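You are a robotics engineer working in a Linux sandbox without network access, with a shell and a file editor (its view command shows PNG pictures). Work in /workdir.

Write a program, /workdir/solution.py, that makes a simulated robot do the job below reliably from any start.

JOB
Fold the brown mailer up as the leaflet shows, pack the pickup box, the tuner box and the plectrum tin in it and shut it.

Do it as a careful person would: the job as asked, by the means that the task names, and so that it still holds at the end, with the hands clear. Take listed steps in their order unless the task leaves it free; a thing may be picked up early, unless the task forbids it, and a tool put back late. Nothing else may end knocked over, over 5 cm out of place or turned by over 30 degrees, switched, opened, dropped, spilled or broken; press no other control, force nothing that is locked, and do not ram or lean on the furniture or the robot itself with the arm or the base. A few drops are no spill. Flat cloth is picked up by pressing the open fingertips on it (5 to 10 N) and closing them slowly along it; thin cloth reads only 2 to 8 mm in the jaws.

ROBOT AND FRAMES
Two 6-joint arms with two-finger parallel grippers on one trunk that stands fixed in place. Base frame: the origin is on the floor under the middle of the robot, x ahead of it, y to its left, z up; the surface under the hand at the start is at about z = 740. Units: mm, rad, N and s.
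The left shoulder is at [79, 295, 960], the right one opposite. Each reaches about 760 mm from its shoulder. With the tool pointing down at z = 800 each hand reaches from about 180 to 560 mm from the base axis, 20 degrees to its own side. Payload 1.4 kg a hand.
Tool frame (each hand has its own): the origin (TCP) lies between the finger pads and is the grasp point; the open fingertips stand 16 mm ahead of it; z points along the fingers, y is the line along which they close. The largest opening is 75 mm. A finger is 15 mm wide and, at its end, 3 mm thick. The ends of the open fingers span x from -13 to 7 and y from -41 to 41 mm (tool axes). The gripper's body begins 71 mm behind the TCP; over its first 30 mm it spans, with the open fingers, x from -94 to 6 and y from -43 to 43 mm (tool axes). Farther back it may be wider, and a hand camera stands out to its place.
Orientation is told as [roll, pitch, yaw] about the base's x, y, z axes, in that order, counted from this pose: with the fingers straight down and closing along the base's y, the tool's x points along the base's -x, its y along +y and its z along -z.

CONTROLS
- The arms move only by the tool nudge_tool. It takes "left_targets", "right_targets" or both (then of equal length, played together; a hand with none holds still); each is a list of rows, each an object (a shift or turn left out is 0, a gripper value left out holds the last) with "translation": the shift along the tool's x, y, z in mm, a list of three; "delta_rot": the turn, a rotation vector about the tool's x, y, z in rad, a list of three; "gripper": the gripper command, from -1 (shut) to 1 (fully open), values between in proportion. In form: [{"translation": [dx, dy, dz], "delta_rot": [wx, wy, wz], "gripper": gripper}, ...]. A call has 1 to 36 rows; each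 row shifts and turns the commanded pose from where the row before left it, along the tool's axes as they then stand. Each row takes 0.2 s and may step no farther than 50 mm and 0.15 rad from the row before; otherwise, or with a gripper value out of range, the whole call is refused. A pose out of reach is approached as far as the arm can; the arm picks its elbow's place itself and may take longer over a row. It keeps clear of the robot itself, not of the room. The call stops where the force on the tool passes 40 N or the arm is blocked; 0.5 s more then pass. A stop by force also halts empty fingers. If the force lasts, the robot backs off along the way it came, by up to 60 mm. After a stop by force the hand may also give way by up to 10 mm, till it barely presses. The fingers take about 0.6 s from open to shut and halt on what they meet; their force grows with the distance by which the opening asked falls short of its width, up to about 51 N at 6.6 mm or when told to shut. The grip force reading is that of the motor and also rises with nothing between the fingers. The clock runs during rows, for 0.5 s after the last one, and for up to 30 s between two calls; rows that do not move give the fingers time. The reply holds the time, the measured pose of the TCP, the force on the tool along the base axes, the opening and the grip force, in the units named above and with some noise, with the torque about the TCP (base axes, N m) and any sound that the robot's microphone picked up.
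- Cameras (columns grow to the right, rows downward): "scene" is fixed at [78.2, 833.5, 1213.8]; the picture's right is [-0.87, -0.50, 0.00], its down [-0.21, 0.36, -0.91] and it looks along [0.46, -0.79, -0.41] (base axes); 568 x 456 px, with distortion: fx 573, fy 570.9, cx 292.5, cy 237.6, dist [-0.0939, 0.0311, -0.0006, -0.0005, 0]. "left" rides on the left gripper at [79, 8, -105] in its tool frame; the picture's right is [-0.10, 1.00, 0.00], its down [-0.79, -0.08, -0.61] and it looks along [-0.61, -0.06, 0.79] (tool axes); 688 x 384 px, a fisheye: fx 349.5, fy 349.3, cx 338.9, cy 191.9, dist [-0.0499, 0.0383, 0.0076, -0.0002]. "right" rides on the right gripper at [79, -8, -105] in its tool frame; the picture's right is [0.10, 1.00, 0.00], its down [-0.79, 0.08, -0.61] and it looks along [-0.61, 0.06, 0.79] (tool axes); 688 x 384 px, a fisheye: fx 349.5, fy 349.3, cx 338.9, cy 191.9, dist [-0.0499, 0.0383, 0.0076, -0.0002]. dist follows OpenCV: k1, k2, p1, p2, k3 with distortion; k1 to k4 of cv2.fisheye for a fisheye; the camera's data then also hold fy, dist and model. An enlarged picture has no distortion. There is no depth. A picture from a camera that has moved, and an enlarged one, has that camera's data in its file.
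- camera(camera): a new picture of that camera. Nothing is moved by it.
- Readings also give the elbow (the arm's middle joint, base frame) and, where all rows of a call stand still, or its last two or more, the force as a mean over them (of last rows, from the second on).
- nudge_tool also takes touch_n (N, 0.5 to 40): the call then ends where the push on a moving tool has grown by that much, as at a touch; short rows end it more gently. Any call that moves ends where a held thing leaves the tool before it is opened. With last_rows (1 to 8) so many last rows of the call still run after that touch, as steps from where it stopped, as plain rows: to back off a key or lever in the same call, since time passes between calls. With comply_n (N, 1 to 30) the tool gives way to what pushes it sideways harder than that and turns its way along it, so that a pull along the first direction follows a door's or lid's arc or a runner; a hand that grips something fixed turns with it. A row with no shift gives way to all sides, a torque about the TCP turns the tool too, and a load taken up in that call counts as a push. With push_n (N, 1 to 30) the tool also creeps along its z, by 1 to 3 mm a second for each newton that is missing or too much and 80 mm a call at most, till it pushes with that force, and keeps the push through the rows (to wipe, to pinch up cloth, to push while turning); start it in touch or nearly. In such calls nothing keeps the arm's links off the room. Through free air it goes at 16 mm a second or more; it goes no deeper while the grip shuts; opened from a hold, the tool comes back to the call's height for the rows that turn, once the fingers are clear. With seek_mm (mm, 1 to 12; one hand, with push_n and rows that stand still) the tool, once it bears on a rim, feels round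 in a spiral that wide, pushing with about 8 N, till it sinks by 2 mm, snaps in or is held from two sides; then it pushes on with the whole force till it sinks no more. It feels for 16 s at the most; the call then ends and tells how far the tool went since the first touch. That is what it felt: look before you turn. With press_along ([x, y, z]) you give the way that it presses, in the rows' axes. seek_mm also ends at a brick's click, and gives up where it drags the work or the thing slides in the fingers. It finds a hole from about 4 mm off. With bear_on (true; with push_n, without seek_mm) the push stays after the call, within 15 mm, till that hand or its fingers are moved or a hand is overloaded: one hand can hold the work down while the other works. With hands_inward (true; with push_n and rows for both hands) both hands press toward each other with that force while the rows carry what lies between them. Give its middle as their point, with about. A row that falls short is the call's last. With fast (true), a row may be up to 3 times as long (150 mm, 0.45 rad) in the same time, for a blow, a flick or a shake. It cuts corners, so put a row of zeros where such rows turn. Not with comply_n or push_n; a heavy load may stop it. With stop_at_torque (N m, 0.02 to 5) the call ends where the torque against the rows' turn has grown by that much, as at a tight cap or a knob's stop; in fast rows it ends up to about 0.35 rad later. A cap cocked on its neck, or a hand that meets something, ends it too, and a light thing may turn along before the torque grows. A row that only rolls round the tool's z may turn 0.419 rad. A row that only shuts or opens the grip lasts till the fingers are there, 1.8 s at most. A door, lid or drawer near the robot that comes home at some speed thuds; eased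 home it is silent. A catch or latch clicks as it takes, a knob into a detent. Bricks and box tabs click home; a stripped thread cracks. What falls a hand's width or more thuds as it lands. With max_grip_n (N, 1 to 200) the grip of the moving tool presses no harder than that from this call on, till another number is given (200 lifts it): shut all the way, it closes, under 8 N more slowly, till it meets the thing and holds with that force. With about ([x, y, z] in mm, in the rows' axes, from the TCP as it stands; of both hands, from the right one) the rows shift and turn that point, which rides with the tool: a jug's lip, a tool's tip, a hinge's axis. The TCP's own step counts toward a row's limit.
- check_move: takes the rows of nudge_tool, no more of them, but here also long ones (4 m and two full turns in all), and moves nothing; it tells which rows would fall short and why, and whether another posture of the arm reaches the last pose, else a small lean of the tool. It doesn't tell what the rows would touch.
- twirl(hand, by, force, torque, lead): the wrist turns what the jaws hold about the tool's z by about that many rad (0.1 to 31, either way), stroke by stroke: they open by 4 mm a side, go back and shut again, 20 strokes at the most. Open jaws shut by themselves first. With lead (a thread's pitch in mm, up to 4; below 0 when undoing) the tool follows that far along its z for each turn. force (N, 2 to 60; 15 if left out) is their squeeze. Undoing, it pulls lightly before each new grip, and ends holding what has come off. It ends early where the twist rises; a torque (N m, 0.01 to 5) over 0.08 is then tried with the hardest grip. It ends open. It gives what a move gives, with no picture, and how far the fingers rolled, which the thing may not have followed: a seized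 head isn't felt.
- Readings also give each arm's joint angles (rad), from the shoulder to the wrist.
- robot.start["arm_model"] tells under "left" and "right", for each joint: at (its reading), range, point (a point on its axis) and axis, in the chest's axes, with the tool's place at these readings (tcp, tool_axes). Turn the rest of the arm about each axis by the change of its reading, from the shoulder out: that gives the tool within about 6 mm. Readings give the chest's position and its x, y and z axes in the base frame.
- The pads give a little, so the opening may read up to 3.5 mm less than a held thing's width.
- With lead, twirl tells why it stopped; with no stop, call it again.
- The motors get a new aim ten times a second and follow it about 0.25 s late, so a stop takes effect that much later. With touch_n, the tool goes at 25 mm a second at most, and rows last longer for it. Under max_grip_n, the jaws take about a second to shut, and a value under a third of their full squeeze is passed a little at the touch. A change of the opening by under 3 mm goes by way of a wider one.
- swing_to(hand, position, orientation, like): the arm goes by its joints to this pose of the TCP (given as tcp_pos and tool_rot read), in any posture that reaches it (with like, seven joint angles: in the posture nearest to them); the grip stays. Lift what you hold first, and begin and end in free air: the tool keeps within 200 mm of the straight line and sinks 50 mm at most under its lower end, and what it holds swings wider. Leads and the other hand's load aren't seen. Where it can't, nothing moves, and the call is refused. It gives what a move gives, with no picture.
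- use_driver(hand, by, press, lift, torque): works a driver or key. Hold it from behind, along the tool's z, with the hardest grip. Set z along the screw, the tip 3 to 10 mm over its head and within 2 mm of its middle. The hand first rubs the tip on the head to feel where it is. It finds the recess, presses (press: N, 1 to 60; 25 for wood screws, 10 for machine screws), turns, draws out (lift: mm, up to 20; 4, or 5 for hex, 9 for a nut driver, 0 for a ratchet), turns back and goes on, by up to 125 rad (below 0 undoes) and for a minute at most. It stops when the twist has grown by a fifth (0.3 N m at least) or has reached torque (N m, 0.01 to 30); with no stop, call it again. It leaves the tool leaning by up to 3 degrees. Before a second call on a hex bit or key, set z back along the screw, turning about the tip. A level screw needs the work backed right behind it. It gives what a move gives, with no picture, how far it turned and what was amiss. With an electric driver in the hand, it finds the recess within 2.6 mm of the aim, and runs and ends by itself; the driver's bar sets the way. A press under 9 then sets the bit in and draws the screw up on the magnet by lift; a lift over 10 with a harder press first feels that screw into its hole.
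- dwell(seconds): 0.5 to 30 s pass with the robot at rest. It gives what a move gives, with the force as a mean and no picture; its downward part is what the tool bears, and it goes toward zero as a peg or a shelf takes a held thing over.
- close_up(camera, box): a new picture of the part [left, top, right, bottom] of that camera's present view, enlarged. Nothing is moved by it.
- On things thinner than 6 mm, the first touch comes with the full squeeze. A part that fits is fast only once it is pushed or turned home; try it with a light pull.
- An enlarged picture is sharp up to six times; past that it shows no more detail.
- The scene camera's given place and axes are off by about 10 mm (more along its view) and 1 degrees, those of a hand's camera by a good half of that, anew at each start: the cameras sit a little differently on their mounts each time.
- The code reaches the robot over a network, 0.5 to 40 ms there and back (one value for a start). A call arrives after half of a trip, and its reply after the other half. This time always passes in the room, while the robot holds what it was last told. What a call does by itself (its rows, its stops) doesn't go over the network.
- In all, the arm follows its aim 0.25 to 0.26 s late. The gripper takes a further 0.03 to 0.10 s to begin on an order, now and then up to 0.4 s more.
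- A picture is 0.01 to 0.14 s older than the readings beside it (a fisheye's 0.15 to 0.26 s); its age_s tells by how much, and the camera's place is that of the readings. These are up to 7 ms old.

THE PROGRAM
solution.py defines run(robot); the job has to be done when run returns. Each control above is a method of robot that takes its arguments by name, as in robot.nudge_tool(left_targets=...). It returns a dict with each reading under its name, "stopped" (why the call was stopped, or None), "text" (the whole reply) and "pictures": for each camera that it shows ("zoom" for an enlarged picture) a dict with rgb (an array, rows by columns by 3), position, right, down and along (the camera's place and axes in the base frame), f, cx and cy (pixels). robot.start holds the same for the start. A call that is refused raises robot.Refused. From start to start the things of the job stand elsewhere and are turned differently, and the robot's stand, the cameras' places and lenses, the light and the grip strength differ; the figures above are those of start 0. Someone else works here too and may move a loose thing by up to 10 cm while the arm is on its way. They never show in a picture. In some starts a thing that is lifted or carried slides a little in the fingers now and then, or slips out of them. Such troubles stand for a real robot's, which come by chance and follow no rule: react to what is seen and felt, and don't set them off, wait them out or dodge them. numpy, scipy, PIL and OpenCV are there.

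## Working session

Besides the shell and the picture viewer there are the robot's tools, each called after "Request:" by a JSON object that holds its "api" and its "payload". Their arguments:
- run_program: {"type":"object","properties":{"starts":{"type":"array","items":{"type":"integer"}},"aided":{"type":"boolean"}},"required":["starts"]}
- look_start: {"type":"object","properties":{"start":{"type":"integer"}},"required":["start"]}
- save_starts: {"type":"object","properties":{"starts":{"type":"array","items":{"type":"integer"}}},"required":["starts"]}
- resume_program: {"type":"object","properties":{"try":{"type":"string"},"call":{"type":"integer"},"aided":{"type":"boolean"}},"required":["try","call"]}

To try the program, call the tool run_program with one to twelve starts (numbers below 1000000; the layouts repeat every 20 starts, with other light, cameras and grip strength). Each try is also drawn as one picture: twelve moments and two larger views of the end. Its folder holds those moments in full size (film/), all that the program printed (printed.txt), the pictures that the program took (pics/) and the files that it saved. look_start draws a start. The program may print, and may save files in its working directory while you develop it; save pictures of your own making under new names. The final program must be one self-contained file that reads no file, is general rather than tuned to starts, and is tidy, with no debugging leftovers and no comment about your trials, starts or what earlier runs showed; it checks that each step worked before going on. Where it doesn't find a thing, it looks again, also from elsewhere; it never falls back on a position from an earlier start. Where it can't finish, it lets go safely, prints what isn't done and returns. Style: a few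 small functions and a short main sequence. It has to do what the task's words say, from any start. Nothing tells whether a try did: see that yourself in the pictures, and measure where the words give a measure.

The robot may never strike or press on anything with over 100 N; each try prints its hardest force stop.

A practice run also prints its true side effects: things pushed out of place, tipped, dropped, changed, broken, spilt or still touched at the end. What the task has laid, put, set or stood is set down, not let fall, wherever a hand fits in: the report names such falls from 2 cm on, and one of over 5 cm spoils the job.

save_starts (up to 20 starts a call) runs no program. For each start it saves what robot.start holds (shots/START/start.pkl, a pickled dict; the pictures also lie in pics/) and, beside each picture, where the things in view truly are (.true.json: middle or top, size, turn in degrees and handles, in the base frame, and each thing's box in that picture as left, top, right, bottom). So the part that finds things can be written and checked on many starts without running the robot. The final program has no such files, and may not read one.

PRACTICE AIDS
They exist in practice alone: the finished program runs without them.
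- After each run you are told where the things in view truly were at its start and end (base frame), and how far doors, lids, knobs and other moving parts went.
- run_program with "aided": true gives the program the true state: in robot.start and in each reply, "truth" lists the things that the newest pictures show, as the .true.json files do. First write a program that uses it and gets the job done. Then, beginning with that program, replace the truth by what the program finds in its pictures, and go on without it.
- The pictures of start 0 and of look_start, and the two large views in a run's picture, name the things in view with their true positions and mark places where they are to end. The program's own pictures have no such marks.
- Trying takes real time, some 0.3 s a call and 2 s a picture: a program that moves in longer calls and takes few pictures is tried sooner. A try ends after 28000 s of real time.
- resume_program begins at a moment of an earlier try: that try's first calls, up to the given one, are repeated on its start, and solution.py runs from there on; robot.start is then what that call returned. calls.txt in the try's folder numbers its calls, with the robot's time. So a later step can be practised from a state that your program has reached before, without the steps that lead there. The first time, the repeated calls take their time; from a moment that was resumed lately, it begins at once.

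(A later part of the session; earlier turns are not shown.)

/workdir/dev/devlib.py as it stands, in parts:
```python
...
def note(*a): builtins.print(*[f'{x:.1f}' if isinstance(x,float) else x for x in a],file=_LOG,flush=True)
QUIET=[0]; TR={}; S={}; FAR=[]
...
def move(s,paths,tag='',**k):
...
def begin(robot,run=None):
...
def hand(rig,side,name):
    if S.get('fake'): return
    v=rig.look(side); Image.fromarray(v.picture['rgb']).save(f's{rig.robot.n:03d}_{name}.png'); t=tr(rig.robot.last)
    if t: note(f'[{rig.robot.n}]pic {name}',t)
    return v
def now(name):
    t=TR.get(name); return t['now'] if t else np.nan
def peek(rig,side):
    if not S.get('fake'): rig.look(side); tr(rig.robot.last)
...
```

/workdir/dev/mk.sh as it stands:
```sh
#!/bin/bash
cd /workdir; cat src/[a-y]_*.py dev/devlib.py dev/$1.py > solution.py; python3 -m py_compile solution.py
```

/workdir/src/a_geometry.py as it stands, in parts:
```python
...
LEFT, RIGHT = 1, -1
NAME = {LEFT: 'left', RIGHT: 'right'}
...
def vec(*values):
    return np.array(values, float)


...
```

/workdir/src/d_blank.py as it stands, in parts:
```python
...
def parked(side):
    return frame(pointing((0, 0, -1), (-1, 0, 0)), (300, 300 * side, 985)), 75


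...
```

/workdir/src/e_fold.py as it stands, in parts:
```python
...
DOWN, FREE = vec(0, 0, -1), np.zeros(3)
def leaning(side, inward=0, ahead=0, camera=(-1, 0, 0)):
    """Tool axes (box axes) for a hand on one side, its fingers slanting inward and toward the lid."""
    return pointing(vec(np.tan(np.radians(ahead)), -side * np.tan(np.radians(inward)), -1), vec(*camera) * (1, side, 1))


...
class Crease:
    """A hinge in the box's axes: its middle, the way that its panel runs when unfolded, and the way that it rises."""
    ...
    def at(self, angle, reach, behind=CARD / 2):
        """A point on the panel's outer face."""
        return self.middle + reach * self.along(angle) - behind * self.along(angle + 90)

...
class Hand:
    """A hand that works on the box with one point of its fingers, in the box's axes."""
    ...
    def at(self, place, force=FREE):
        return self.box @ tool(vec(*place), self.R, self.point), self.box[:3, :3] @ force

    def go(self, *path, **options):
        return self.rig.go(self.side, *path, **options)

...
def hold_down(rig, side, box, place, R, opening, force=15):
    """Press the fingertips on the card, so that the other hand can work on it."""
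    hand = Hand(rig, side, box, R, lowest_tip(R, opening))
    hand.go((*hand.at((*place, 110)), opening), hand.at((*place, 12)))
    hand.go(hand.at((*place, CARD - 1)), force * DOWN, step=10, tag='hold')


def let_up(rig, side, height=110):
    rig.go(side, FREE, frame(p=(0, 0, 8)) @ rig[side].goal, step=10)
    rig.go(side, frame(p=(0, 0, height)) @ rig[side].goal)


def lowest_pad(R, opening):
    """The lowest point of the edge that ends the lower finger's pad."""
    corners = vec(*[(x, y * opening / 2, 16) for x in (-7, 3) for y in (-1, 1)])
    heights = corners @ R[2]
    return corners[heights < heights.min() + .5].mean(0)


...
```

Request:
{"api": "resume_program", "payload": {"try": "014_start4", "call": 36, "aided": true}}

```text
start 4: the program ran to its end; ended at 133 s after 47 calls; force stops 0; side effects: none; picture: runs/026_start4/film.png
truly, at the start (base frame, mm): brown mailer middle [350.0, 23.0, 741.0], turned -88.0 degrees; pickup box middle [485.0, 279.0, 749.0], turned 94.0 degrees; brown mailer inside top [354.0, 23.0, 743.0], turned -88.0 degrees; tuner box middle [460.0, -209.0, 748.0], turned -97.0 degrees; plectrum tin middle [578.0, -170.0, 748.0], turned 2.0 degrees; brown mailer right inner wall middle [355.0, -173.0, 741.0], turned to -0.0 degrees (shut 90.0, open 0.0); brown mailer right wall top middle [354.0, -137.0, 741.0], turned to -0.0 degrees (shut 90.0, open 0.0); brown mailer right outer wall middle [353.0, -99.0, 741.0], turned to -0.0 degrees (shut 90.0, open 0.0); red plug middle [383.0, -325.0, 747.0], turned -90.0 degrees; brown mailer right front ear middle [269.0, -87.0, 741.0], turned to -0.0 degrees (shut 90.0, open 0.0); brown mailer right back ear middle [437.0, -82.0, 741.0], turned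 to 0.0 degrees (shut 90.0, open 0.0); brown mailer left front ear middle [263.0, 128.0, 741.0], turned to -0.0 degrees (shut 90.0, open 0.0); red patch lead middle [284.0, -355.0, 743.0]; brown mailer front wall middle [265.0, 21.0, 741.0], turned to 0.0 degrees (shut 90.0, open 0.0); red plug middle [383.0, -385.0, 747.0], turned -90.0 degrees; brown mailer left outer wall middle [346.0, 146.0, 741.0], turned to -0.0 degrees (shut 90.0, open 0.0)
truly, at the end (base frame, mm): brown mailer middle [351.0, 23.0, 741.0], turned -86.0 degrees; pickup box middle [485.0, 279.0, 749.0], turned 94.0 degrees; brown mailer inside top [355.0, 24.0, 743.0], turned -86.0 degrees; tuner box middle [460.0, -209.0, 748.0], turned -97.0 degrees; plectrum tin middle [578.0, -170.0, 748.0], turned 2.0 degrees; red patch lead middle [284.0, -355.0, 743.0]; red plug middle [383.0, -325.0, 747.0], turned -90.0 degrees; brown mailer left inner wall middle [337.0, 219.0, 742.0], turned to -0.0 degrees (shut 90.0, open 0.0); red plug middle [383.0, -385.0, 747.0], turned -90.0 degrees; brown mailer left wall top middle [340.0, 183.0, 742.0], turned to -0.0 degrees (shut 90.0, open 0.0); brown mailer right inner wall middle [364.0, -172.0, 742.0], turned to -0.0 degrees (shut 90.0, open 0.0); brown mailer left outer wall middle [342.0, 146.0, 742.0], turned to 0.2 degrees (shut 90.0, open 0.0); yellow plug middle [373.0, -445.0, 745.0], turned -90.0 degrees; brown mailer left front ear middle [260.0, 125.0, 742.0], turned to 0.4 degrees (shut 90.0, open 0.0); yellow power lead middle [284.0, -475.0, 743.0]; brown mailer right wall top middle [362.0, -136.0, 742.0], turned to -0.1 degrees (shut 90.0, open 0.0)
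truly, parts that move: brown mailer right inner wall turns from 90 (shut) to 0 (open) degrees: -0 at the start, -0 to -0 on the way, -0 at the end; brown mailer right wall top turns from 90 (shut) to 0 (open) degrees: -0 at the start, -0.1 to -0 on the way, -0.1 at the end; brown mailer right outer wall turns from 90 (shut) to 0 (open) degrees: -0 at the start, -0 to 0.3 on the way, 0 at the end; brown mailer right front ear turns from 90 (shut) to 0 (open) degrees: -0 at the start, -0 to 25.7 on the way, 7.8 at the end; brown mailer right back ear turns from 90 (shut) to 0 (open) degrees: 0 at the start, 0 to 3.3 on the way, 0.2 at the end; brown mailer left front ear turns from 90 (shut) to 0 (open) degrees: -0 at the start, -0 to 0.4 on the way, 0.4 at the end; brown mailer front wall turns from 90 (shut) to 0 (open) degrees: 0 at the start, 0 to 0.2 on the way, 0.2 at the end; brown mailer left outer wall turns from 90 (shut) to 0 (open) degrees: -0 at the start, -0 to 0.2 on the way, 0.2 at the end
```

```bash
cd /workdir && cat runs/026_start4/log.txt | cut -c1-200
```

```text
resumed 36
[38]hold l:-1,47,4 e-1,4,1 F-0,1,24 w20 
[42] r:82,-109,8 e4,8,2 F-2,-10,2 w30 bm@351,25,741,3,0
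TRIAL right back ear tilt 22 push 12 [  80.6 -139.1   -0.3] [  84.3 -123.1    1.7] [3, 0, 0] rest 0.2
TRIAL right front ear tilt 45 push 12 [ -66.7 -140.2   -0.1] [ -64.5 -130.     2.2] [6, 10, 18, 25, 26, 24] rest 7.8
[62]hold r:-2,-46,1 e-1,-4,-2 F-1,-0,21 w20 
TRIAL left back ear tilt 45 push 8 [ 82.7 139.4   1.9] [ 82.7 132.7   3.6] [0, 3, 10, 12, 13] rest -0.0
[76] l:-68,115,12 e-0,-5,4 F-2,8,3 w31 bm@351,24,741,4,0
TRIAL left front ear tilt 33 push 10 [-68.4 138.8   2.3] [-66.1 127.    3.7] [0, 0, 0] rest 0.4
```

```bash
cd /workdir && cat > dev/e12.py <<'E'
def trial(rig,s,B,u,name,tilt,push,op=24,step=6,root=85,L=47,top=35):
    R = leaning(s, tilt, 0); hand, inward = Hand(rig, s, B, R, lowest_pad(R, op)), vec(0, -s, 0)
    c=Crease((u,s*root,1.5),(0,s,0)); edge=vec(u,s*(root+L),0); start = edge - 6 * inward
    hand.go((*hand.at(start + (0, 0, 70)), op), hand.at(start + (0, 0, 10))); peek(rig,s); QUIET[0]=1
    hand.go(hand.at(start), 5 * DOWN, step=8); p0=hand.place
    hand.go(hand.at(edge,5*DOWN+4*inward),hand.at(edge,4*DOWN+(push+1)*inward),step=5); p1=hand.place
    hand.go(*[hand.at(c.at(a,L,0),push*inward) for a in np.linspace(0,top,4)],step=step); a=now(name); p2=hand.place
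    hand.go(FREE,hand.at(c.at(top,L,0)+(0,s*30,0)),hand.at(c.at(top,L,0)+(0,s*30,90))); QUIET[0]=0
    note('TRIAL',name,'tilt',tilt,'push',push,p0,p1,p2,'top',a,'rest',now(name))
def run(robot):
    rig=begin(robot,'014_start4'); B=S['box']
    for s,(a,b,c) in ((RIGHT,((52,8),(60,8),(45,5))),(LEFT,((45,8),(52,8),(60,5)))):
        hold_down(rig,-s,B,(150,-s*50),leaning(-s,25,10,(0,1,0)),20,22)
        trial(rig,s,B,177,NAME[s]+' lid wing',*a,root=77.1,L=58.4)
        let_up(rig,-s,50)
        hold_down(rig,-s,B,(0,-s*45),leaning(-s,25,0,(0,1,0)),20,22)
        trial(rig,s,B,80,NAME[s]+' back ear',*b)
        trial(rig,s,B,-66,NAME[s]+' front ear',*c)
        let_up(rig,-s); rig.move({h:[parked(h)] for h in NAME})
E
dev/mk.sh e12 && python3 dev/fake.py 014_start4 36
```

```text
dry run done TRIAL left front ear tilt 60 p
```

Request:
{"api": "resume_program", "payload": {"try": "014_start4", "call": 36, "aided": true}}

```text
start 4: the program ran to its end; ended at 156 s after 54 calls; force stops 0; side effects: none; picture: runs/027_start4/film.png
truly, at the start (base frame, mm): brown mailer middle [350.0, 23.0, 741.0], turned -88.0 degrees; pickup box middle [485.0, 279.0, 749.0], turned 94.0 degrees; brown mailer inside top [354.0, 23.0, 743.0], turned -88.0 degrees; tuner box middle [460.0, -209.0, 748.0], turned -97.0 degrees; plectrum tin middle [578.0, -170.0, 748.0], turned 2.0 degrees; brown mailer right inner wall middle [355.0, -173.0, 741.0], turned to -0.0 degrees (shut 90.0, open 0.0); brown mailer right wall top middle [354.0, -137.0, 741.0], turned to -0.0 degrees (shut 90.0, open 0.0); brown mailer right outer wall middle [353.0, -99.0, 741.0], turned to -0.0 degrees (shut 90.0, open 0.0); red plug middle [383.0, -325.0, 747.0], turned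 -90.0 degrees; brown mailer right front ear middle [269.0, -87.0, 741.0], turned to -0.0 degrees (shut 90.0, open 0.0); brown mailer right back ear middle [437.0, -82.0, 741.0], turned to 0.0 degrees (shut 90.0, open 0.0); brown mailer left front ear middle [263.0, 128.0, 741.0], turned to -0.0 degrees (shut 90.0, open 0.0); red patch lead middle [284.0, -355.0, 743.0]; brown mailer front wall middle [265.0, 21.0, 741.0], turned to 0.0 degrees (shut 90.0, open 0.0); red plug middle [383.0, -385.0, 747.0], turned -90.0 degrees; brown mailer left outer wall middle [346.0, 146.0, 741.0], turned to -0.0 degrees (shut 90.0, open 0.0)
truly, at the end (base frame, mm): brown mailer middle [349.0, 22.0, 741.0], turned -88.0 degrees; pickup box middle [485.0, 279.0, 749.0], turned 94.0 degrees; brown mailer inside top [353.0, 22.0, 743.0], turned -88.0 degrees; tuner box middle [461.0, -203.0, 748.0], turned -97.0 degrees; plectrum tin middle [578.0, -168.0, 748.0], turned 1.0 degrees; red patch lead middle [284.0, -355.0, 743.0]; red plug middle [383.0, -325.0, 747.0], turned -90.0 degrees; brown mailer left inner wall middle [344.0, 218.0, 742.0], turned to -0.0 degrees (shut 90.0, open 0.0); red plug middle [383.0, -385.0, 747.0], turned -90.0 degrees; brown mailer left wall top middle [345.0, 182.0, 742.0], turned to -0.0 degrees (shut 90.0, open 0.0); brown mailer right inner wall middle [355.0, -174.0, 742.0], turned to -0.0 degrees (shut 90.0, open 0.0); yellow plug middle [373.0, -445.0, 745.0], turned -90.0 degrees; brown mailer left outer wall middle [346.0, 145.0, 742.0], turned to 0.0 degrees (shut 90.0, open 0.0); brown mailer right wall top middle [354.0, -138.0, 742.0], turned to -0.0 degrees (shut 90.0, open 0.0); brown mailer left front ear middle [263.0, 127.0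, 742.0], turned to 0.0 degrees (shut 90.0, open 0.0); yellow power lead middle [284.0, -475.0, 743.0]
truly, parts that move: brown mailer right inner wall turns from 90 (shut) to 0 (open) degrees: -0 at the start, -0 to -0 on the way, -0 at the end; brown mailer right wall top turns from 90 (shut) to 0 (open) degrees: -0 at the start, -0 to -0 on the way, -0 at the end; brown mailer right outer wall turns from 90 (shut) to 0 (open) degrees: -0 at the start, -0 to 0.1 on the way, 0.1 at the end; brown mailer right front ear turns from 90 (shut) to 0 (open) degrees: -0 at the start, -0 to 38.2 on the way, 12.8 at the end; brown mailer right back ear turns from 90 (shut) to 0 (open) degrees: 0 at the start, 0 to 42.2 on the way, 16.4 at the end; brown mailer left front ear turns from 90 (shut) to 0 (open) degrees: -0 at the start, -0 to -0 on the way, 0 at the end; brown mailer front wall turns from 90 (shut) to 0 (open) degrees: 0 at the start, 0 to 0.1 on the way, 0 at the end; brown mailer left outer wall turns from 90 (shut) to 0 (open) degrees: -0 at the start, -0 to -0 on the way, 0 at the end
```

```bash
cd /workdir && cat runs/027_start4/log.txt | cut -c1-200
```

```text
resumed 36
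[38]hold l:158,55,4 e-3,7,-1 F-0,1,22 w20 bm@350,23,742,2,0
TRIAL right lid wing tilt 52 push 8 [ 179.8 -143.     1.4] [ 178.7 -130.4    3.3] [ 178.6 -113.5   45.2] top 44.6 rest 17.9
[48]hold l:-0,45,3 e-0,3,0 F1,0,24 w20 bm@350,23,741,2,0
TRIAL right back ear tilt 60 push 8 [  79.9 -139.9    1. ] [  80.2 -128.5    3.5] [  80.  -115.9   35.8] top 42.0 rest 16.4
TRIAL right front ear tilt 45 push 5 [ -65.3 -141.2    0.3] [ -63.8 -130.9    2.6] [ -63.5 -119.3   33. ] top 38.2 rest 12.8
[65]hold r:153,-52,-0 e-8,-5,-5 F3,2,21 w20 bm@350,23,742,2,0
TRIAL left lid wing tilt 45 push 8 [179.5 142.9   2.5] [179.7 131.8   3.9] [179.9 115.5  44.5] top 43.4 rest 17.2
[75]hold r:-7,-47,0 e-7,-4,-3 F1,2,18 w20 bm@350,23,741,2,0
TRIAL left back ear tilt 52 push 8 [ 80.2 141.7   2. ] [ 80.5 128.1   4.3] [ 80.9 115.1  36.6] top 42.7 rest 17.0
TRIAL left front ear tilt 60 push 5 [-67.5 139.8   2.8] [-66.6 132.6   4.3] [-67.3 118.7  32.2] top 0.0 rest 0.0
```

```bash
cd /workdir; ls; ls src dev runs
```

```text
__pycache__
dev
pics
runs
shots
solution.py
src
start0
dev:
__pycache__
devlib.py
e1.py
e10.py
e11.py
e12.py
e2.py
e3.py
e4.py
e5.py
e6.py
e7.py
e8.py
e9.py
fake.py
kin.py
last.sh
lay.pkl
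lay.py
lib0.py
mk.sh
sheet.py
t1.py
t2.py
t3.py
t4.py
t5.py
vis.py

runs:
002_start0
003_start0
004_start0
005_start0
006_start4
007_start4
008_start4
009_start4
010_start4
011_start4
012_start24
012_start4
012_start44
013_start4
014_start4
015_start4
016_start4
017_start4
018_start4
019_start4
020_start4
021_start4
022_start4
023_start4
024_start4
025_start4
026_start4
027_start4

src:
a_geometry.py
b_arms.py
c_views.py
d_blank.py
e_fold.py
```

```bash
cd /workdir; cat src/a_geometry.py src/b_arms.py
```

```text
"""Fold a roll-end mailer, pack three things in it and shut it.

Lengths are in mm and angles in degrees, but for the joints (rad).
Box axes: u toward the lid, v to the left, w up, from the table under the middle of the floor.
"""
import cv2
import numpy as np
from scipy.optimize import least_squares
from scipy.spatial.transform import Rotation

TABLE = 740.0
LEFT, RIGHT = 1, -1
NAME = {LEFT: 'left', RIGHT: 'right'}
TIP = np.array([0, 0, 16.0])


class Failed(Exception):
    """A step could not be done."""


# ---------------------------------------------------------------- geometry

def vec(*values):
    return np.array(values, float)


def unit(v):
    return np.asarray(v, float) / np.linalg.norm(v)


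def rotation(rotvec):
    return cv2.Rodrigues(np.asarray(rotvec, float))[0]


def rotvec(R):
    return Rotation.from_matrix(R).as_rotvec()


def turn(axis, degrees):
    return rotation(unit(axis) * np.radians(degrees))


def frame(R=np.eye(3), p=(0, 0, 0)):
    T = np.eye(4)
    T[:3, :3], T[:3, 3] = R, p
    return T


def offset(x):
    """The small move with shift x[:3] and rotation vector x[3:]."""
    return frame(rotation(x[3:6]), x[:3])


def hinge(point, axis, degrees):
    R = turn(axis, degrees)
    return frame(R, point - R @ point)


def apply(T, points):
    return np.asarray(points, float) @ T[:3, :3].T + T[:3, 3]


def inverse(T):
    return frame(T[:3, :3].T, -T[:3, :3].T @ T[:3, 3])


def on_table(x, y, yaw):
    return frame(turn((0, 0, 1), yaw), (x, y, TABLE))


def pointing(fingers, camera):
    """Tool axes with the fingers along the first direction and the camera toward the second."""
    z = unit(fingers)
    x = unit(camera - z * np.dot(camera, z))
    return np.stack([x, np.cross(z, x), z], 1)


def tool(place, R, point=TIP):
    """The tool pose that brings a point of the tool to a place."""
    return frame(R, place - R @ point)


def blend(A, B, share):
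    R = A[:3, :3] @ rotation(share * rotvec(A[:3, :3].T @ B[:3, :3]))
    return frame(R, A[:3, 3] + share * (B[:3, 3] - A[:3, 3]))


def gap(A, B):
    """Distance and angle (rad) between two poses."""
    return np.linalg.norm(A[:3, 3] - B[:3, 3]), np.linalg.norm(rotvec(A[:3, :3].T @ B[:3, :3]))


def cos(degrees):
    return np.cos(np.radians(degrees))


def sin(degrees):
    return np.sin(np.radians(degrees))


# ---------------------------------------------------------------- arms

class Arm:
    """One arm: its model, its errors (joint offsets, base, camera mount) and its present aim."""
    JOINTS = [0, 1, 3, 4, 5, 6]
    STIFFNESS = vec(80, 80, 80, 10, 10, 10) * 1000
    SPREAD = np.r_[[.012] * 3, [.04] * 3, [10] * 3, [.005] * 3, [5] * 3, [.009] * 3]

    def __init__(self, side, start):
        self.side, self.name = side, NAME[side]
        model, chest = start['arm_model'][self.name], vec(*start['chest position'])
        self.at, limits, points, axes = (np.array(model[k])[self.JOINTS] for k in ('at', 'range', 'point', 'axis'))
        self.range = (limits + [.045, -.045]).T
        self.range[0, 2] = .45
        self.points, self.axes = points + chest, axes / np.linalg.norm(axes, axis=1)[:, None]
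        self.home = frame(Rotation.from_matrix(np.array(model['tool_axes']).T).as_matrix(), model['tcp'] + chest)
        self.errors = np.zeros(18)
        self.read(start)
        self.opening = self.width
        self.relax()

    def relax(self):
        self.aim = self.sent = self.joints
        self.push = np.zeros(3)

    def chain(self, joints):
        """The tool pose as the robot reckons it, and the joints' points and axes."""
        R, t, points, axes = np.eye(3), np.zeros(3), [], []
        for point, axis, angle in zip(self.points, self.axes, joints - self.at):
            points.append(R @ point + t)
            axes.append(R @ axis)
            R = R @ rotation(axis * angle)
            t = points[-1] - R @ point
        return frame(R, t) @ self.home, np.array(points), np.array(axes)

    def solve(self, T, joints, limits=(-np.inf, np.inf)):
        """The joint angles near the given ones for a reckoned pose, and the miss that is left."""
        for _ in range(40):
            now, points, axes = self.chain(joints)
            miss = np.r_[T[:3, 3] - now[:3, 3], 150 * rotvec(T[:3, :3] @ now[:3, :3].T)]
            J = np.vstack([np.cross(axes, now[:3, 3] - points).T, 150 * axes.T])
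            wanted = joints + 1e-6 * np.sign(J.T @ miss)
            J *= np.clip(wanted, *limits) == wanted
            step = np.linalg.solve(J.T @ J + (4 + np.linalg.norm(miss) * 20) * np.eye(6), J.T @ miss)
            if abs(step).max() < 3e-5:
                break
            joints = np.clip(joints + step * min(1, .4 / abs(step).max()), *limits)
        return joints, np.linalg.norm(miss)

    def base(self, errors):
        shoulder = frame(p=self.points[0])
        return shoulder @ offset(errors[6:12]) @ inverse(shoulder)

    def true_pose(self, joints, errors=None):
        errors = self.errors if errors is None else errors
        return self.base(errors) @ self.chain(joints + errors[:6])[0]

    def true_camera(self, joints, given, errors=None):
        errors = self.errors if errors is None else errors
        mount = frame(p=(79, 0, -105))
        in_tool = mount @ offset(errors[12:]) @ inverse(mount) @ inverse(self.chain(joints)[0]) @ given
        return self.true_pose(joints, errors) @ in_tool

    def joints_for(self, T, near=None):
        near = self.aim if near is None else near
        joints, miss = self.solve(inverse(self.base(self.errors)) @ T, near + self.errors[:6], self.range + self.errors[:6])
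        return joints - self.errors[:6], miss

    def reaches(self, *poses):
        joints = self.at
        for T in poses:
            joints, miss = self.joints_for(T, joints)
            if miss > 1:
                return False
        return True

    def read(self, reply):
        R = Rotation.from_euler('xyz', reply[self.name + '_tool_rot']).as_matrix() * [-1, 1, -1]
        rough = np.array(reply[self.name + '_joint angles'])[self.JOINTS]
        self.joints = self.solve(frame(R, reply[self.name + '_tcp_pos']), rough)[0]
        self.width = reply[self.name + '_grip_width']
        self.force = vec(*reply[self.name + '_ft_force'])

    @property
    def pose(self):
        return self.true_pose(self.joints)

    @property
    def goal(self):
        return self.true_pose(self.aim)

    def head_for(self, T, push):
        """Aim at a true pose; gives the joint angles to ask for so that the fingertips push with a force there."""
        self.aim, miss = self.joints_for(T)
        if miss > 2: far(self.name, T[:3, 3], miss, self.aim)
        if miss > 30 and not S.get('fake'):
            raise Failed(f'the {self.name} hand cannot reach {T[:3, 3].round()}')
        self.push = push
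        pose, points, axes = self.chain(self.aim)
        give = np.cross(axes, apply(pose, TIP) - points) @ push / self.STIFFNESS
        return np.clip(self.aim + give, *self.range)

    def row(self, joints, opening):
        step = inverse(self.chain(self.sent)[0]) @ self.chain(joints)[0]
        self.sent, self.opening = joints, opening
        return {'translation': step[:3, 3].tolist(), 'delta_rot': rotvec(step[:3, :3]).tolist(),
                'gripper': float(np.clip(opening / 37.5 - 1, -1, 1))}


class Rig:
    """Both arms and the cameras, in true coordinates."""

    def __init__(self, robot):
        self.robot = robot
        self.arms = {side: Arm(side, robot.start) for side in NAME}
        self.reply = robot.start

    def __getitem__(self, side):
        return self.arms[side]

    def take(self, reply):
        self.reply = reply
        for arm in self.arms.values():
            arm.read(reply)

    def move(self, paths, step=40, rest=0, **options):
        """Play paths {side: [waypoint, ...]} together; False if stopped.

        A waypoint is a pose, an opening, a force to push with, or a tuple of these; what it leaves out stays.
        """
        rows = {side: [] for side in paths}
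        for k in range(max(map(len, paths.values()))):
            legs = {self[side]: self.leg(self[side], path[k] if k < len(path) else ()) for side, path in paths.items()}
            count = max(self.steps(a[0], b[0], step, np.linalg.norm(a[1] - b[1]) * 2) for a, b in legs.values())
            for share in np.arange(1, count + 1) / count:
                wanted = {arm: arm.head_for(blend(a[0], b[0], share), a[1] + share * (b[1] - a[1]))
                          for arm, (a, b) in legs.items()}
                parts = max(self.steps(arm.chain(arm.sent)[0], arm.chain(q)[0], 44) for arm, q in wanted.items())
                for arm, (a, b) in legs.items():
                    for joints in np.linspace(arm.sent, wanted[arm], parts + 1)[1:]:
                        rows[arm.side].append(arm.row(joints, a[2] + share * (b[2] - a[2])))
        for side in rows:
            rows[side] += [{'translation': [0, 0, 0]}] * rest
        for k in range(0, len(rows[side]), 36):
            targets = {NAME[side] + '_targets': rows[side][k:k + 36] for side in rows}
            self.take(self.robot.nudge_tool(**targets, **options))
            if self.reply['stopped'] or 'out of reach' in self.reply['text']:
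                for side in rows:
                    self[side].relax()
                return False
        return True

    @staticmethod
    def steps(A, B, step, more=0):
        distance, angle = gap(A, B)
        return max(1, int(np.ceil(max((distance + more) / step, angle * 320 / min(step * 2.5, max(step, 40))))))

    @staticmethod
    def leg(arm, waypoint):
        before = [arm.goal, arm.push, arm.opening]
        after = list(before)
        for part in waypoint if isinstance(waypoint, tuple) else (waypoint,):
            after[2 - np.ndim(part)] = part
        return before, after

    def go(self, side, *path, **options):
        return self.move({side: path}, **options)

    def look(self, side):
        """A picture from a hand's camera."""
        return View(self.robot.camera(camera=NAME[side])['pictures'][NAME[side]], self[side])
```

```bash
cd /workdir; cat src/c_views.py src/d_blank.py src/e_fold.py
```

```text
# ---------------------------------------------------------------- pictures

class View:
    """A picture with its camera's pose and its colour maps."""

    def __init__(self, picture, arm=None):
        self.picture, self.arm = picture, arm
        axes = np.stack([picture[k] for k in ('right', 'down', 'along')], 1)
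        self.pose = self.given = frame(Rotation.from_matrix(axes).as_matrix(), picture['position'])
        if arm:
            self.joints = arm.joints
            self.pose = arm.true_camera(self.joints, self.given)
        log = np.log(cv2.GaussianBlur(picture['rgb'].astype('f4') + 4, (0, 0), .8))
        self.warmth = (log[..., 0] + log[..., 1]) / 2 - log[..., 2]
        self.redness = log[..., 0] - log[..., 1]
        self.light = log.mean(2)

    def pixels(self, points, pose=None):
        p = self.picture
        x, y, z = np.moveaxis(apply(inverse(self.pose if pose is None else pose), points), -1, 0)
        k = p.get('dist')
        if p.get('model') == 'fisheye':
            r = np.hypot(x, y) + 1e-9
            t = np.minimum(np.arctan2(r, z), 1.4)
            scale = t * np.polyval([k[3], k[2], k[1], k[0], 1], t * t) / r
            x, y = x * scale, y * scale
        else:
            x, y = np.clip([x, y] / np.maximum(z, 1e-3), -2, 2)
            if p.get('model') == 'radial':
                r = x * x + y * y
                scale = np.polyval([k[4], k[1], k[0], 1], r)
                x, y = (x * scale + 2 * k[2] * x * y + k[3] * (r + 2 * x * x),
                        y * scale + 2 * k[3] * x * y + k[2] * (r + 2 * y * y))
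        return np.stack([p['cx'] + p['f'] * x, p['cy'] + p.get('fy', p['f']) * y], -1)

    def sample(self, image, points, pose=None):
        """An image's values where the points show; NaN outside it."""
        px = self.pixels(points, pose).astype('f4')
        values = cv2.remap(image, px.reshape(len(px), -1, 2), None, cv2.INTER_LINEAR, borderValue=np.nan)
        return values.reshape(px.shape[:-1])

    def browns(self):
        """Warmth and light where card or wood shows, NaN elsewhere."""
        ground = grid(np.arange(230, 520, 4), np.arange(-200, 240, 4), TABLE)
        warmth, redness = self.sample(self.warmth, ground), self.sample(self.redness, ground)
        brown = warmth > np.nanpercentile(warmth, 85) - .35
        mask = (abs(self.warmth - np.median(warmth[brown]) - .04) < .22) & (abs(self.redness - np.median(redness[brown])) < .12)
        mask = cv2.erode(mask.astype('u1'), np.ones((5, 5))) > 0
        return [np.where(mask, image, np.nan).astype('f4') for image in (self.warmth, self.light)]


def grid(xs, ys, z):
    return np.stack(np.meshgrid(xs, ys, z, indexing='ij'), -1)[:, :, 0].astype(float)


# ---------------------------------------------------------------- the flat blank

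OUTLINE = [(-119, 12), (-119, 85), (-117, 87), (-115.5, 109), (-101, 132), (-58.5, 132), (-54.5, 128), (-52.5, 133),
           (-52.5, 156), (-48.3, 157), (-45.5, 229), (45.5, 229), (48.3, 157), (52.5, 156), (52.5, 133), (54.5, 128),
           (58.5, 132), (101, 132), (115.5, 109), (117, 87), (123, 80), (127.5, 97), (140.5, 115), (163, 135.5),
           (191, 135.5), (211, 77.5), (218.9, 77.5), (221, 72.3), (263, 72.3), (275, 66), (280.5, 55), (280.5, 0)]
CREASES = [((-51.5, 0), (-51.5, 80)), ((51.5, 0), (51.5, 80)), ((119.3, 0), (119.3, 72)), ((218.9, 0), (218.9, 68)),
           ((-48, 88), (-16, 88)), ((48, 88), (16, 88)), ((60, 85), (112, 85)), ((-60, 85), (-112, 85)),
           ((128, 77.1), (205, 77.1))]
STEP_FILTER = vec(-1, -1, -1, -1, -1, -.5, 0, .5, 1, 1, 1, 1, 1) / 5.5
LINE_FILTER = vec(1, 1, .6, 0, -.6, -1.2, -1.6, -1.2, -.6, 0, .6, 1, 1) / 5.2


def along(segments, spacing=6):
    """Points spread along segments of the blank's left half and of its mirror image, and their normals."""
    points, normals = [], []
    for a, b in np.array(list(segments), float):
        count = int(np.linalg.norm(b - a) // spacing)
        for k in range(count):
            points.append([*a + (b - a) * (k + .5) / count, 3])
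            normals.append(np.cross((0, 0, 1), [*unit(b - a), 0]))
    return [np.vstack([half, np.multiply(half, [1, -1, 1])]) for half in (points, normals)]


EDGE_POINTS, EDGE_NORMALS = along(zip(OUTLINE, OUTLINE[1:]))
CREASE_POINTS, CREASE_NORMALS = along(CREASES)


def search_blank(view):
    """Likely places (x, y, yaw) of the flat blank, best first: its outline is less warm than the wood."""
    xs, ys = np.arange(-150, 900, 4), np.arange(-520, 540, 4)
    top = view.sample(view.browns()[0], grid(xs, ys, TABLE + 3))
    slopes = [cv2.GaussianBlur(np.nan_to_num(np.clip(g, -.03, .03)), (0, 0), 1.3) for g in np.gradient(top)]
    found = []
    for yaw in range(-51, 52, 3):
        R = turn((0, 0, 1), yaw)
        cells = np.round(EDGE_POINTS @ R.T / 4).astype(int)
        score = sum(n[0] * slopes[0][82 + i:166 + i, 76 + j:188 + j] + n[1] * slopes[1][82 + i:166 + i, 76 + j:188 + j]
                    for (i, j, _), n in zip(cells, EDGE_NORMALS @ R.T))
        i, j = np.unravel_index(score.argmax(), score.shape)
        found.append((score[i, j], xs[82 + i], ys[76 + j], yaw))
    return [place[1:] for place in sorted(found, reverse=True)[:3]]


def fit_blank(view, box, reaches=(16, 12, 8, 5, 3, 3)):
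    """The camera's pose in the box's axes, from the blank's edges and creases, and how many points agree."""
    warmth, light = view.browns()
    points, normals = np.vstack([EDGE_POINTS, CREASE_POINTS]), np.vstack([EDGE_NORMALS, CREASE_NORMALS])
    tangents, is_edge = np.cross((0, 0, 1), normals), np.arange(len(points)) < len(EDGE_POINTS)
    guess, x = inverse(box) @ view.pose, np.zeros(6)
    for reach in reaches:
        pose, across = guess @ offset(x), np.arange(-reach - 3, reach + 3.1, .5)
        strips = (points[:, None, None] + normals[:, None, None] * across[:, None, None]
                  + tangents[:, None, None] * vec(-2, 0, 2)[:, None])
        windows = [np.lib.stride_tricks.sliding_window_view(view.sample(image, strips, pose).mean(2), 13, 1)
                   for image in (warmth, light)]
        shifts, good = peaks(np.where(is_edge[:, None], windows[0] @ STEP_FILTER, windows[1] @ LINE_FILTER), .015)
        if good.sum() < 30:
            return pose, 0
        seen = (points + normals * (shifts / 2 - reach)[:, None])[good]
        px = view.pixels(seen, pose)
        way = (view.pixels(seen + tangents[good], pose) - px)[:, ::-1] * [-1, 1]
        way /= np.linalg.norm(way, axis=1)[:, None]
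        fit = least_squares(lambda x: np.r_[((view.pixels(points[good], guess @ offset(x)) - px) * way).sum(1),
                                            x / vec(40, 40, 40, .15, .15, .15)],
                            x, loss='cauchy', f_scale=reach / 5, x_scale=vec(1, 1, 1, .003, .003, .003))
        x = fit.x
    return guess @ offset(x), int((abs(fit.fun[:-6]) < 1).sum())


def peaks(responses, least):
    """Where each row peaks, between its samples, and whether that peak can be trusted."""
    rows, filled = np.arange(len(responses)), np.nan_to_num(responses)
    best = filled.argmax(1)
    k = np.clip(best, 1, filled.shape[1] - 2)
    before, top, after = filled[rows, k - 1], filled[rows, k], filled[rows, k + 1]
    good = (np.isfinite(responses).mean(1) > .7) & (top > least) & (k == best)
    return k + (before - after) / np.minimum(before + after - 2 * top, -1e-6) / 2, good


def flat_place(T):
    return vec(*T[:2, 3], np.degrees(np.arctan2(T[1, 0], T[0, 0])))


def sight_blank(view, guess=None):
    """The camera's pose in the box's axes, or None if the flat blank is not made out."""
    pose, agreeing = fit_blank(view, guess) if guess is not None else (None, 0)
    if agreeing < 170:
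        pose, agreeing = max((fit_blank(view, on_table(*place)) for place in search_blank(view)), key=lambda f: f[1])
    note('sight', agreeing)
    return pose if agreeing >= 170 else None


def adjust(rig, sights, box):
    """Fit both arms' errors and the blank's place to all sights; gives the blank's frame and each sight's miss."""
    def misses(x):
        errors, box = {LEFT: x[:18], RIGHT: x[18:36]}, on_table(*x[36:])
        moves = [inverse(box @ seen) @ view.arm.true_camera(view.joints, view.given, errors[view.arm.side])
                 for view, seen in sights]
        return np.array([np.r_[apply(T, (0, 0, 200)) - (0, 0, 200), 150 * rotvec(T[:3, :3])] for T in moves]) * 2

    spread = np.tile(Arm.SPREAD, 2)
    x = np.r_[rig[LEFT].errors, rig[RIGHT].errors, flat_place(box)]
    x = least_squares(lambda x: np.r_[misses(x).ravel(), x[:36] / spread], x, loss='soft_l1', f_scale=2,
                      x_scale=np.r_[spread, 10, 10, 2], ftol=1e-4).x
    rig[LEFT].errors, rig[RIGHT].errors = x[:18], x[18:36]
    return on_table(*x[36:]), np.linalg.norm(misses(x), axis=1) / 2


def parked(side):
    return frame(pointing((0, 0, -1), (-1, 0, 0)), (300, 300 * side, 985)), 75


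def survey_poses(side, box):
    """Varied poses from which a hand's camera sees the middle of the blank."""
    target = apply(box, (40, 0, 0))
    for ahead, inward, roll, distance in ((0, 5, 0, 200), (-12, 10, -35, 150), (-5, 40, 0, 170), (25, 30, 30, 170),
                                          (20, 35, 90, 170), (0, 5, 70, 130), (30, -5, 10, 130)):
        R = turn((1, 0, 0), -side * inward) @ turn((0, 1, 0), -ahead) @ turn((0, 0, 1), -side * roll) @ parked(side)[0][:3, :3]
        T = tool(target, R, vec(15, 0, 0) + distance * vec(-.25, 0, .97))
        T[:3, 3] = np.maximum(T[:3, 3], (285, -np.inf, TABLE + 85))
        yield T


def calibrate(rig):
    """Look at the flat blank from many sides, learn the arms' errors from it and give its frame."""
    rig.move({side: [parked(side)] for side in NAME})
    sights, box = [], None
    for side in NAME:
        overview = frame(pointing((0, -.1 * side, -1), (-1, 0, 0)), (340, 70 * side, 965))
        rig.go(side, overview, rest=1)
        view = rig.look(side)
        seen = sight_blank(view)
        if seen is not None:
            sights.append((view, seen))
            box = adjust(rig, sights, view.pose @ inverse(seen))[0]
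        for T in survey_poses(side, box):
            if rig[side].reaches(T) and rig.go(side, T, rest=1):
                view = rig.look(side)
                seen = sight_blank(view, box)
                if seen is not None:
                    sights.append((view, seen))
        box, misses = adjust(rig, sights, box)
        note('cal', flat_place(box), misses, np.degrees(rig[side].errors[:6]), rig[side].errors[6:9], rig[side].errors[12:15])
        rig.go(side, parked(side))
    return box


# ---------------------------------------------------------------- folding

CARD = 3.0
DOWN, FREE = vec(0, 0, -1), np.zeros(3)


def leaning(side, inward=0, ahead=0, camera=(-1, 0, 0)):
    """Tool axes (box axes) for a hand on one side, its fingers slanting inward and toward the lid."""
    return pointing(vec(np.tan(np.radians(ahead)), -side * np.tan(np.radians(inward)), -1), vec(*camera) * (1, side, 1))


def lowest_tip(R, opening):
    """The corner of the fingertips that is nearest to the table."""
    corners = vec(*[(x, y * (opening / 2 + 2), 16) for x in (-7, 3) for y in (-1, 1)])
    heights = corners @ R[2]
    return corners[heights < heights.min() + .5].mean(0)


class Crease:
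    """A hinge in the box's axes: its middle, the way that its panel runs when unfolded, and the way that it rises."""

    def __init__(self, middle, flat, rising=(0, 0, 1)):
        self.middle, self.flat, self.rising = vec(*middle), vec(*flat), vec(*rising)

    def along(self, angle):
        return self.flat * cos(angle) + self.rising * sin(angle)

    def at(self, angle, reach, behind=CARD / 2):
        """A point on the panel's outer face."""
        return self.middle + reach * self.along(angle) - behind * self.along(angle + 90)

    def force(self, angle, onward, inward=0):
        return onward * self.along(angle + 90) - inward * self.along(angle)


class Hand:
    """A hand that works on the box with one point of its fingers, in the box's axes."""

    def __init__(self, rig, side, box, R, point):
        self.rig, self.side, self.box, self.R, self.point = rig, side, box, R, vec(*point)

    def at(self, place, force=FREE):
        return self.box @ tool(vec(*place), self.R, self.point), self.box[:3, :3] @ force

    def go(self, *path, **options):
        return self.rig.go(self.side, *path, **options)

    @property
    def place(self):
        return apply(inverse(self.box) @ self.rig[self.side].pose, self.point)


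def hold_down(rig, side, box, place, R, opening, force=15):
    """Press the fingertips on the card, so that the other hand can work on it."""
    hand = Hand(rig, side, box, R, lowest_tip(R, opening))
    hand.go((*hand.at((*place, 110)), opening), hand.at((*place, 12)))
    hand.go(hand.at((*place, CARD - 1)), force * DOWN, step=10, tag='hold')


def let_up(rig, side, height=110):
    rig.go(side, FREE, frame(p=(0, 0, 8)) @ rig[side].goal, step=10)
    rig.go(side, frame(p=(0, 0, height)) @ rig[side].goal)


def lowest_pad(R, opening):
    """The lowest point of the edge that ends the lower finger's pad."""
    corners = vec(*[(x, y * opening / 2, 16) for x in (-7, 3) for y in (-1, 1)])
    heights = corners @ R[2]
    return corners[heights < heights.min() + .5].mean(0)


def pry(rig, side, box, edge, path, ahead=0):
    """Lift a flat panel by its outer edge: one fingertip pushes against it and rises."""
    R = leaning(side, 45, ahead)
    hand, inward = Hand(rig, side, box, R, lowest_pad(R, 22)), vec(0, -side, 0)
    start = edge - 8 * inward
    hand.go((*hand.at(start + (0, 0, 70)), 22), hand.at(start + (0, 0, 10)), tag='above'); note('  ', hand.place)
    hand.go(hand.at(start), 5 * DOWN, step=8, tag='down'); note('  ', hand.place)
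    hand.go(hand.at(edge, 5 * DOWN + 3 * inward), hand.at(edge, 4 * DOWN + 6 * inward), step=5, tag='bite'); note('  ', hand.place)
    hand.go(hand.at(edge, 4 * inward), *[hand.at(place, 3 * inward) for place in path], step=8, tag='pried'); note('  ', hand.place)
    return hand
```

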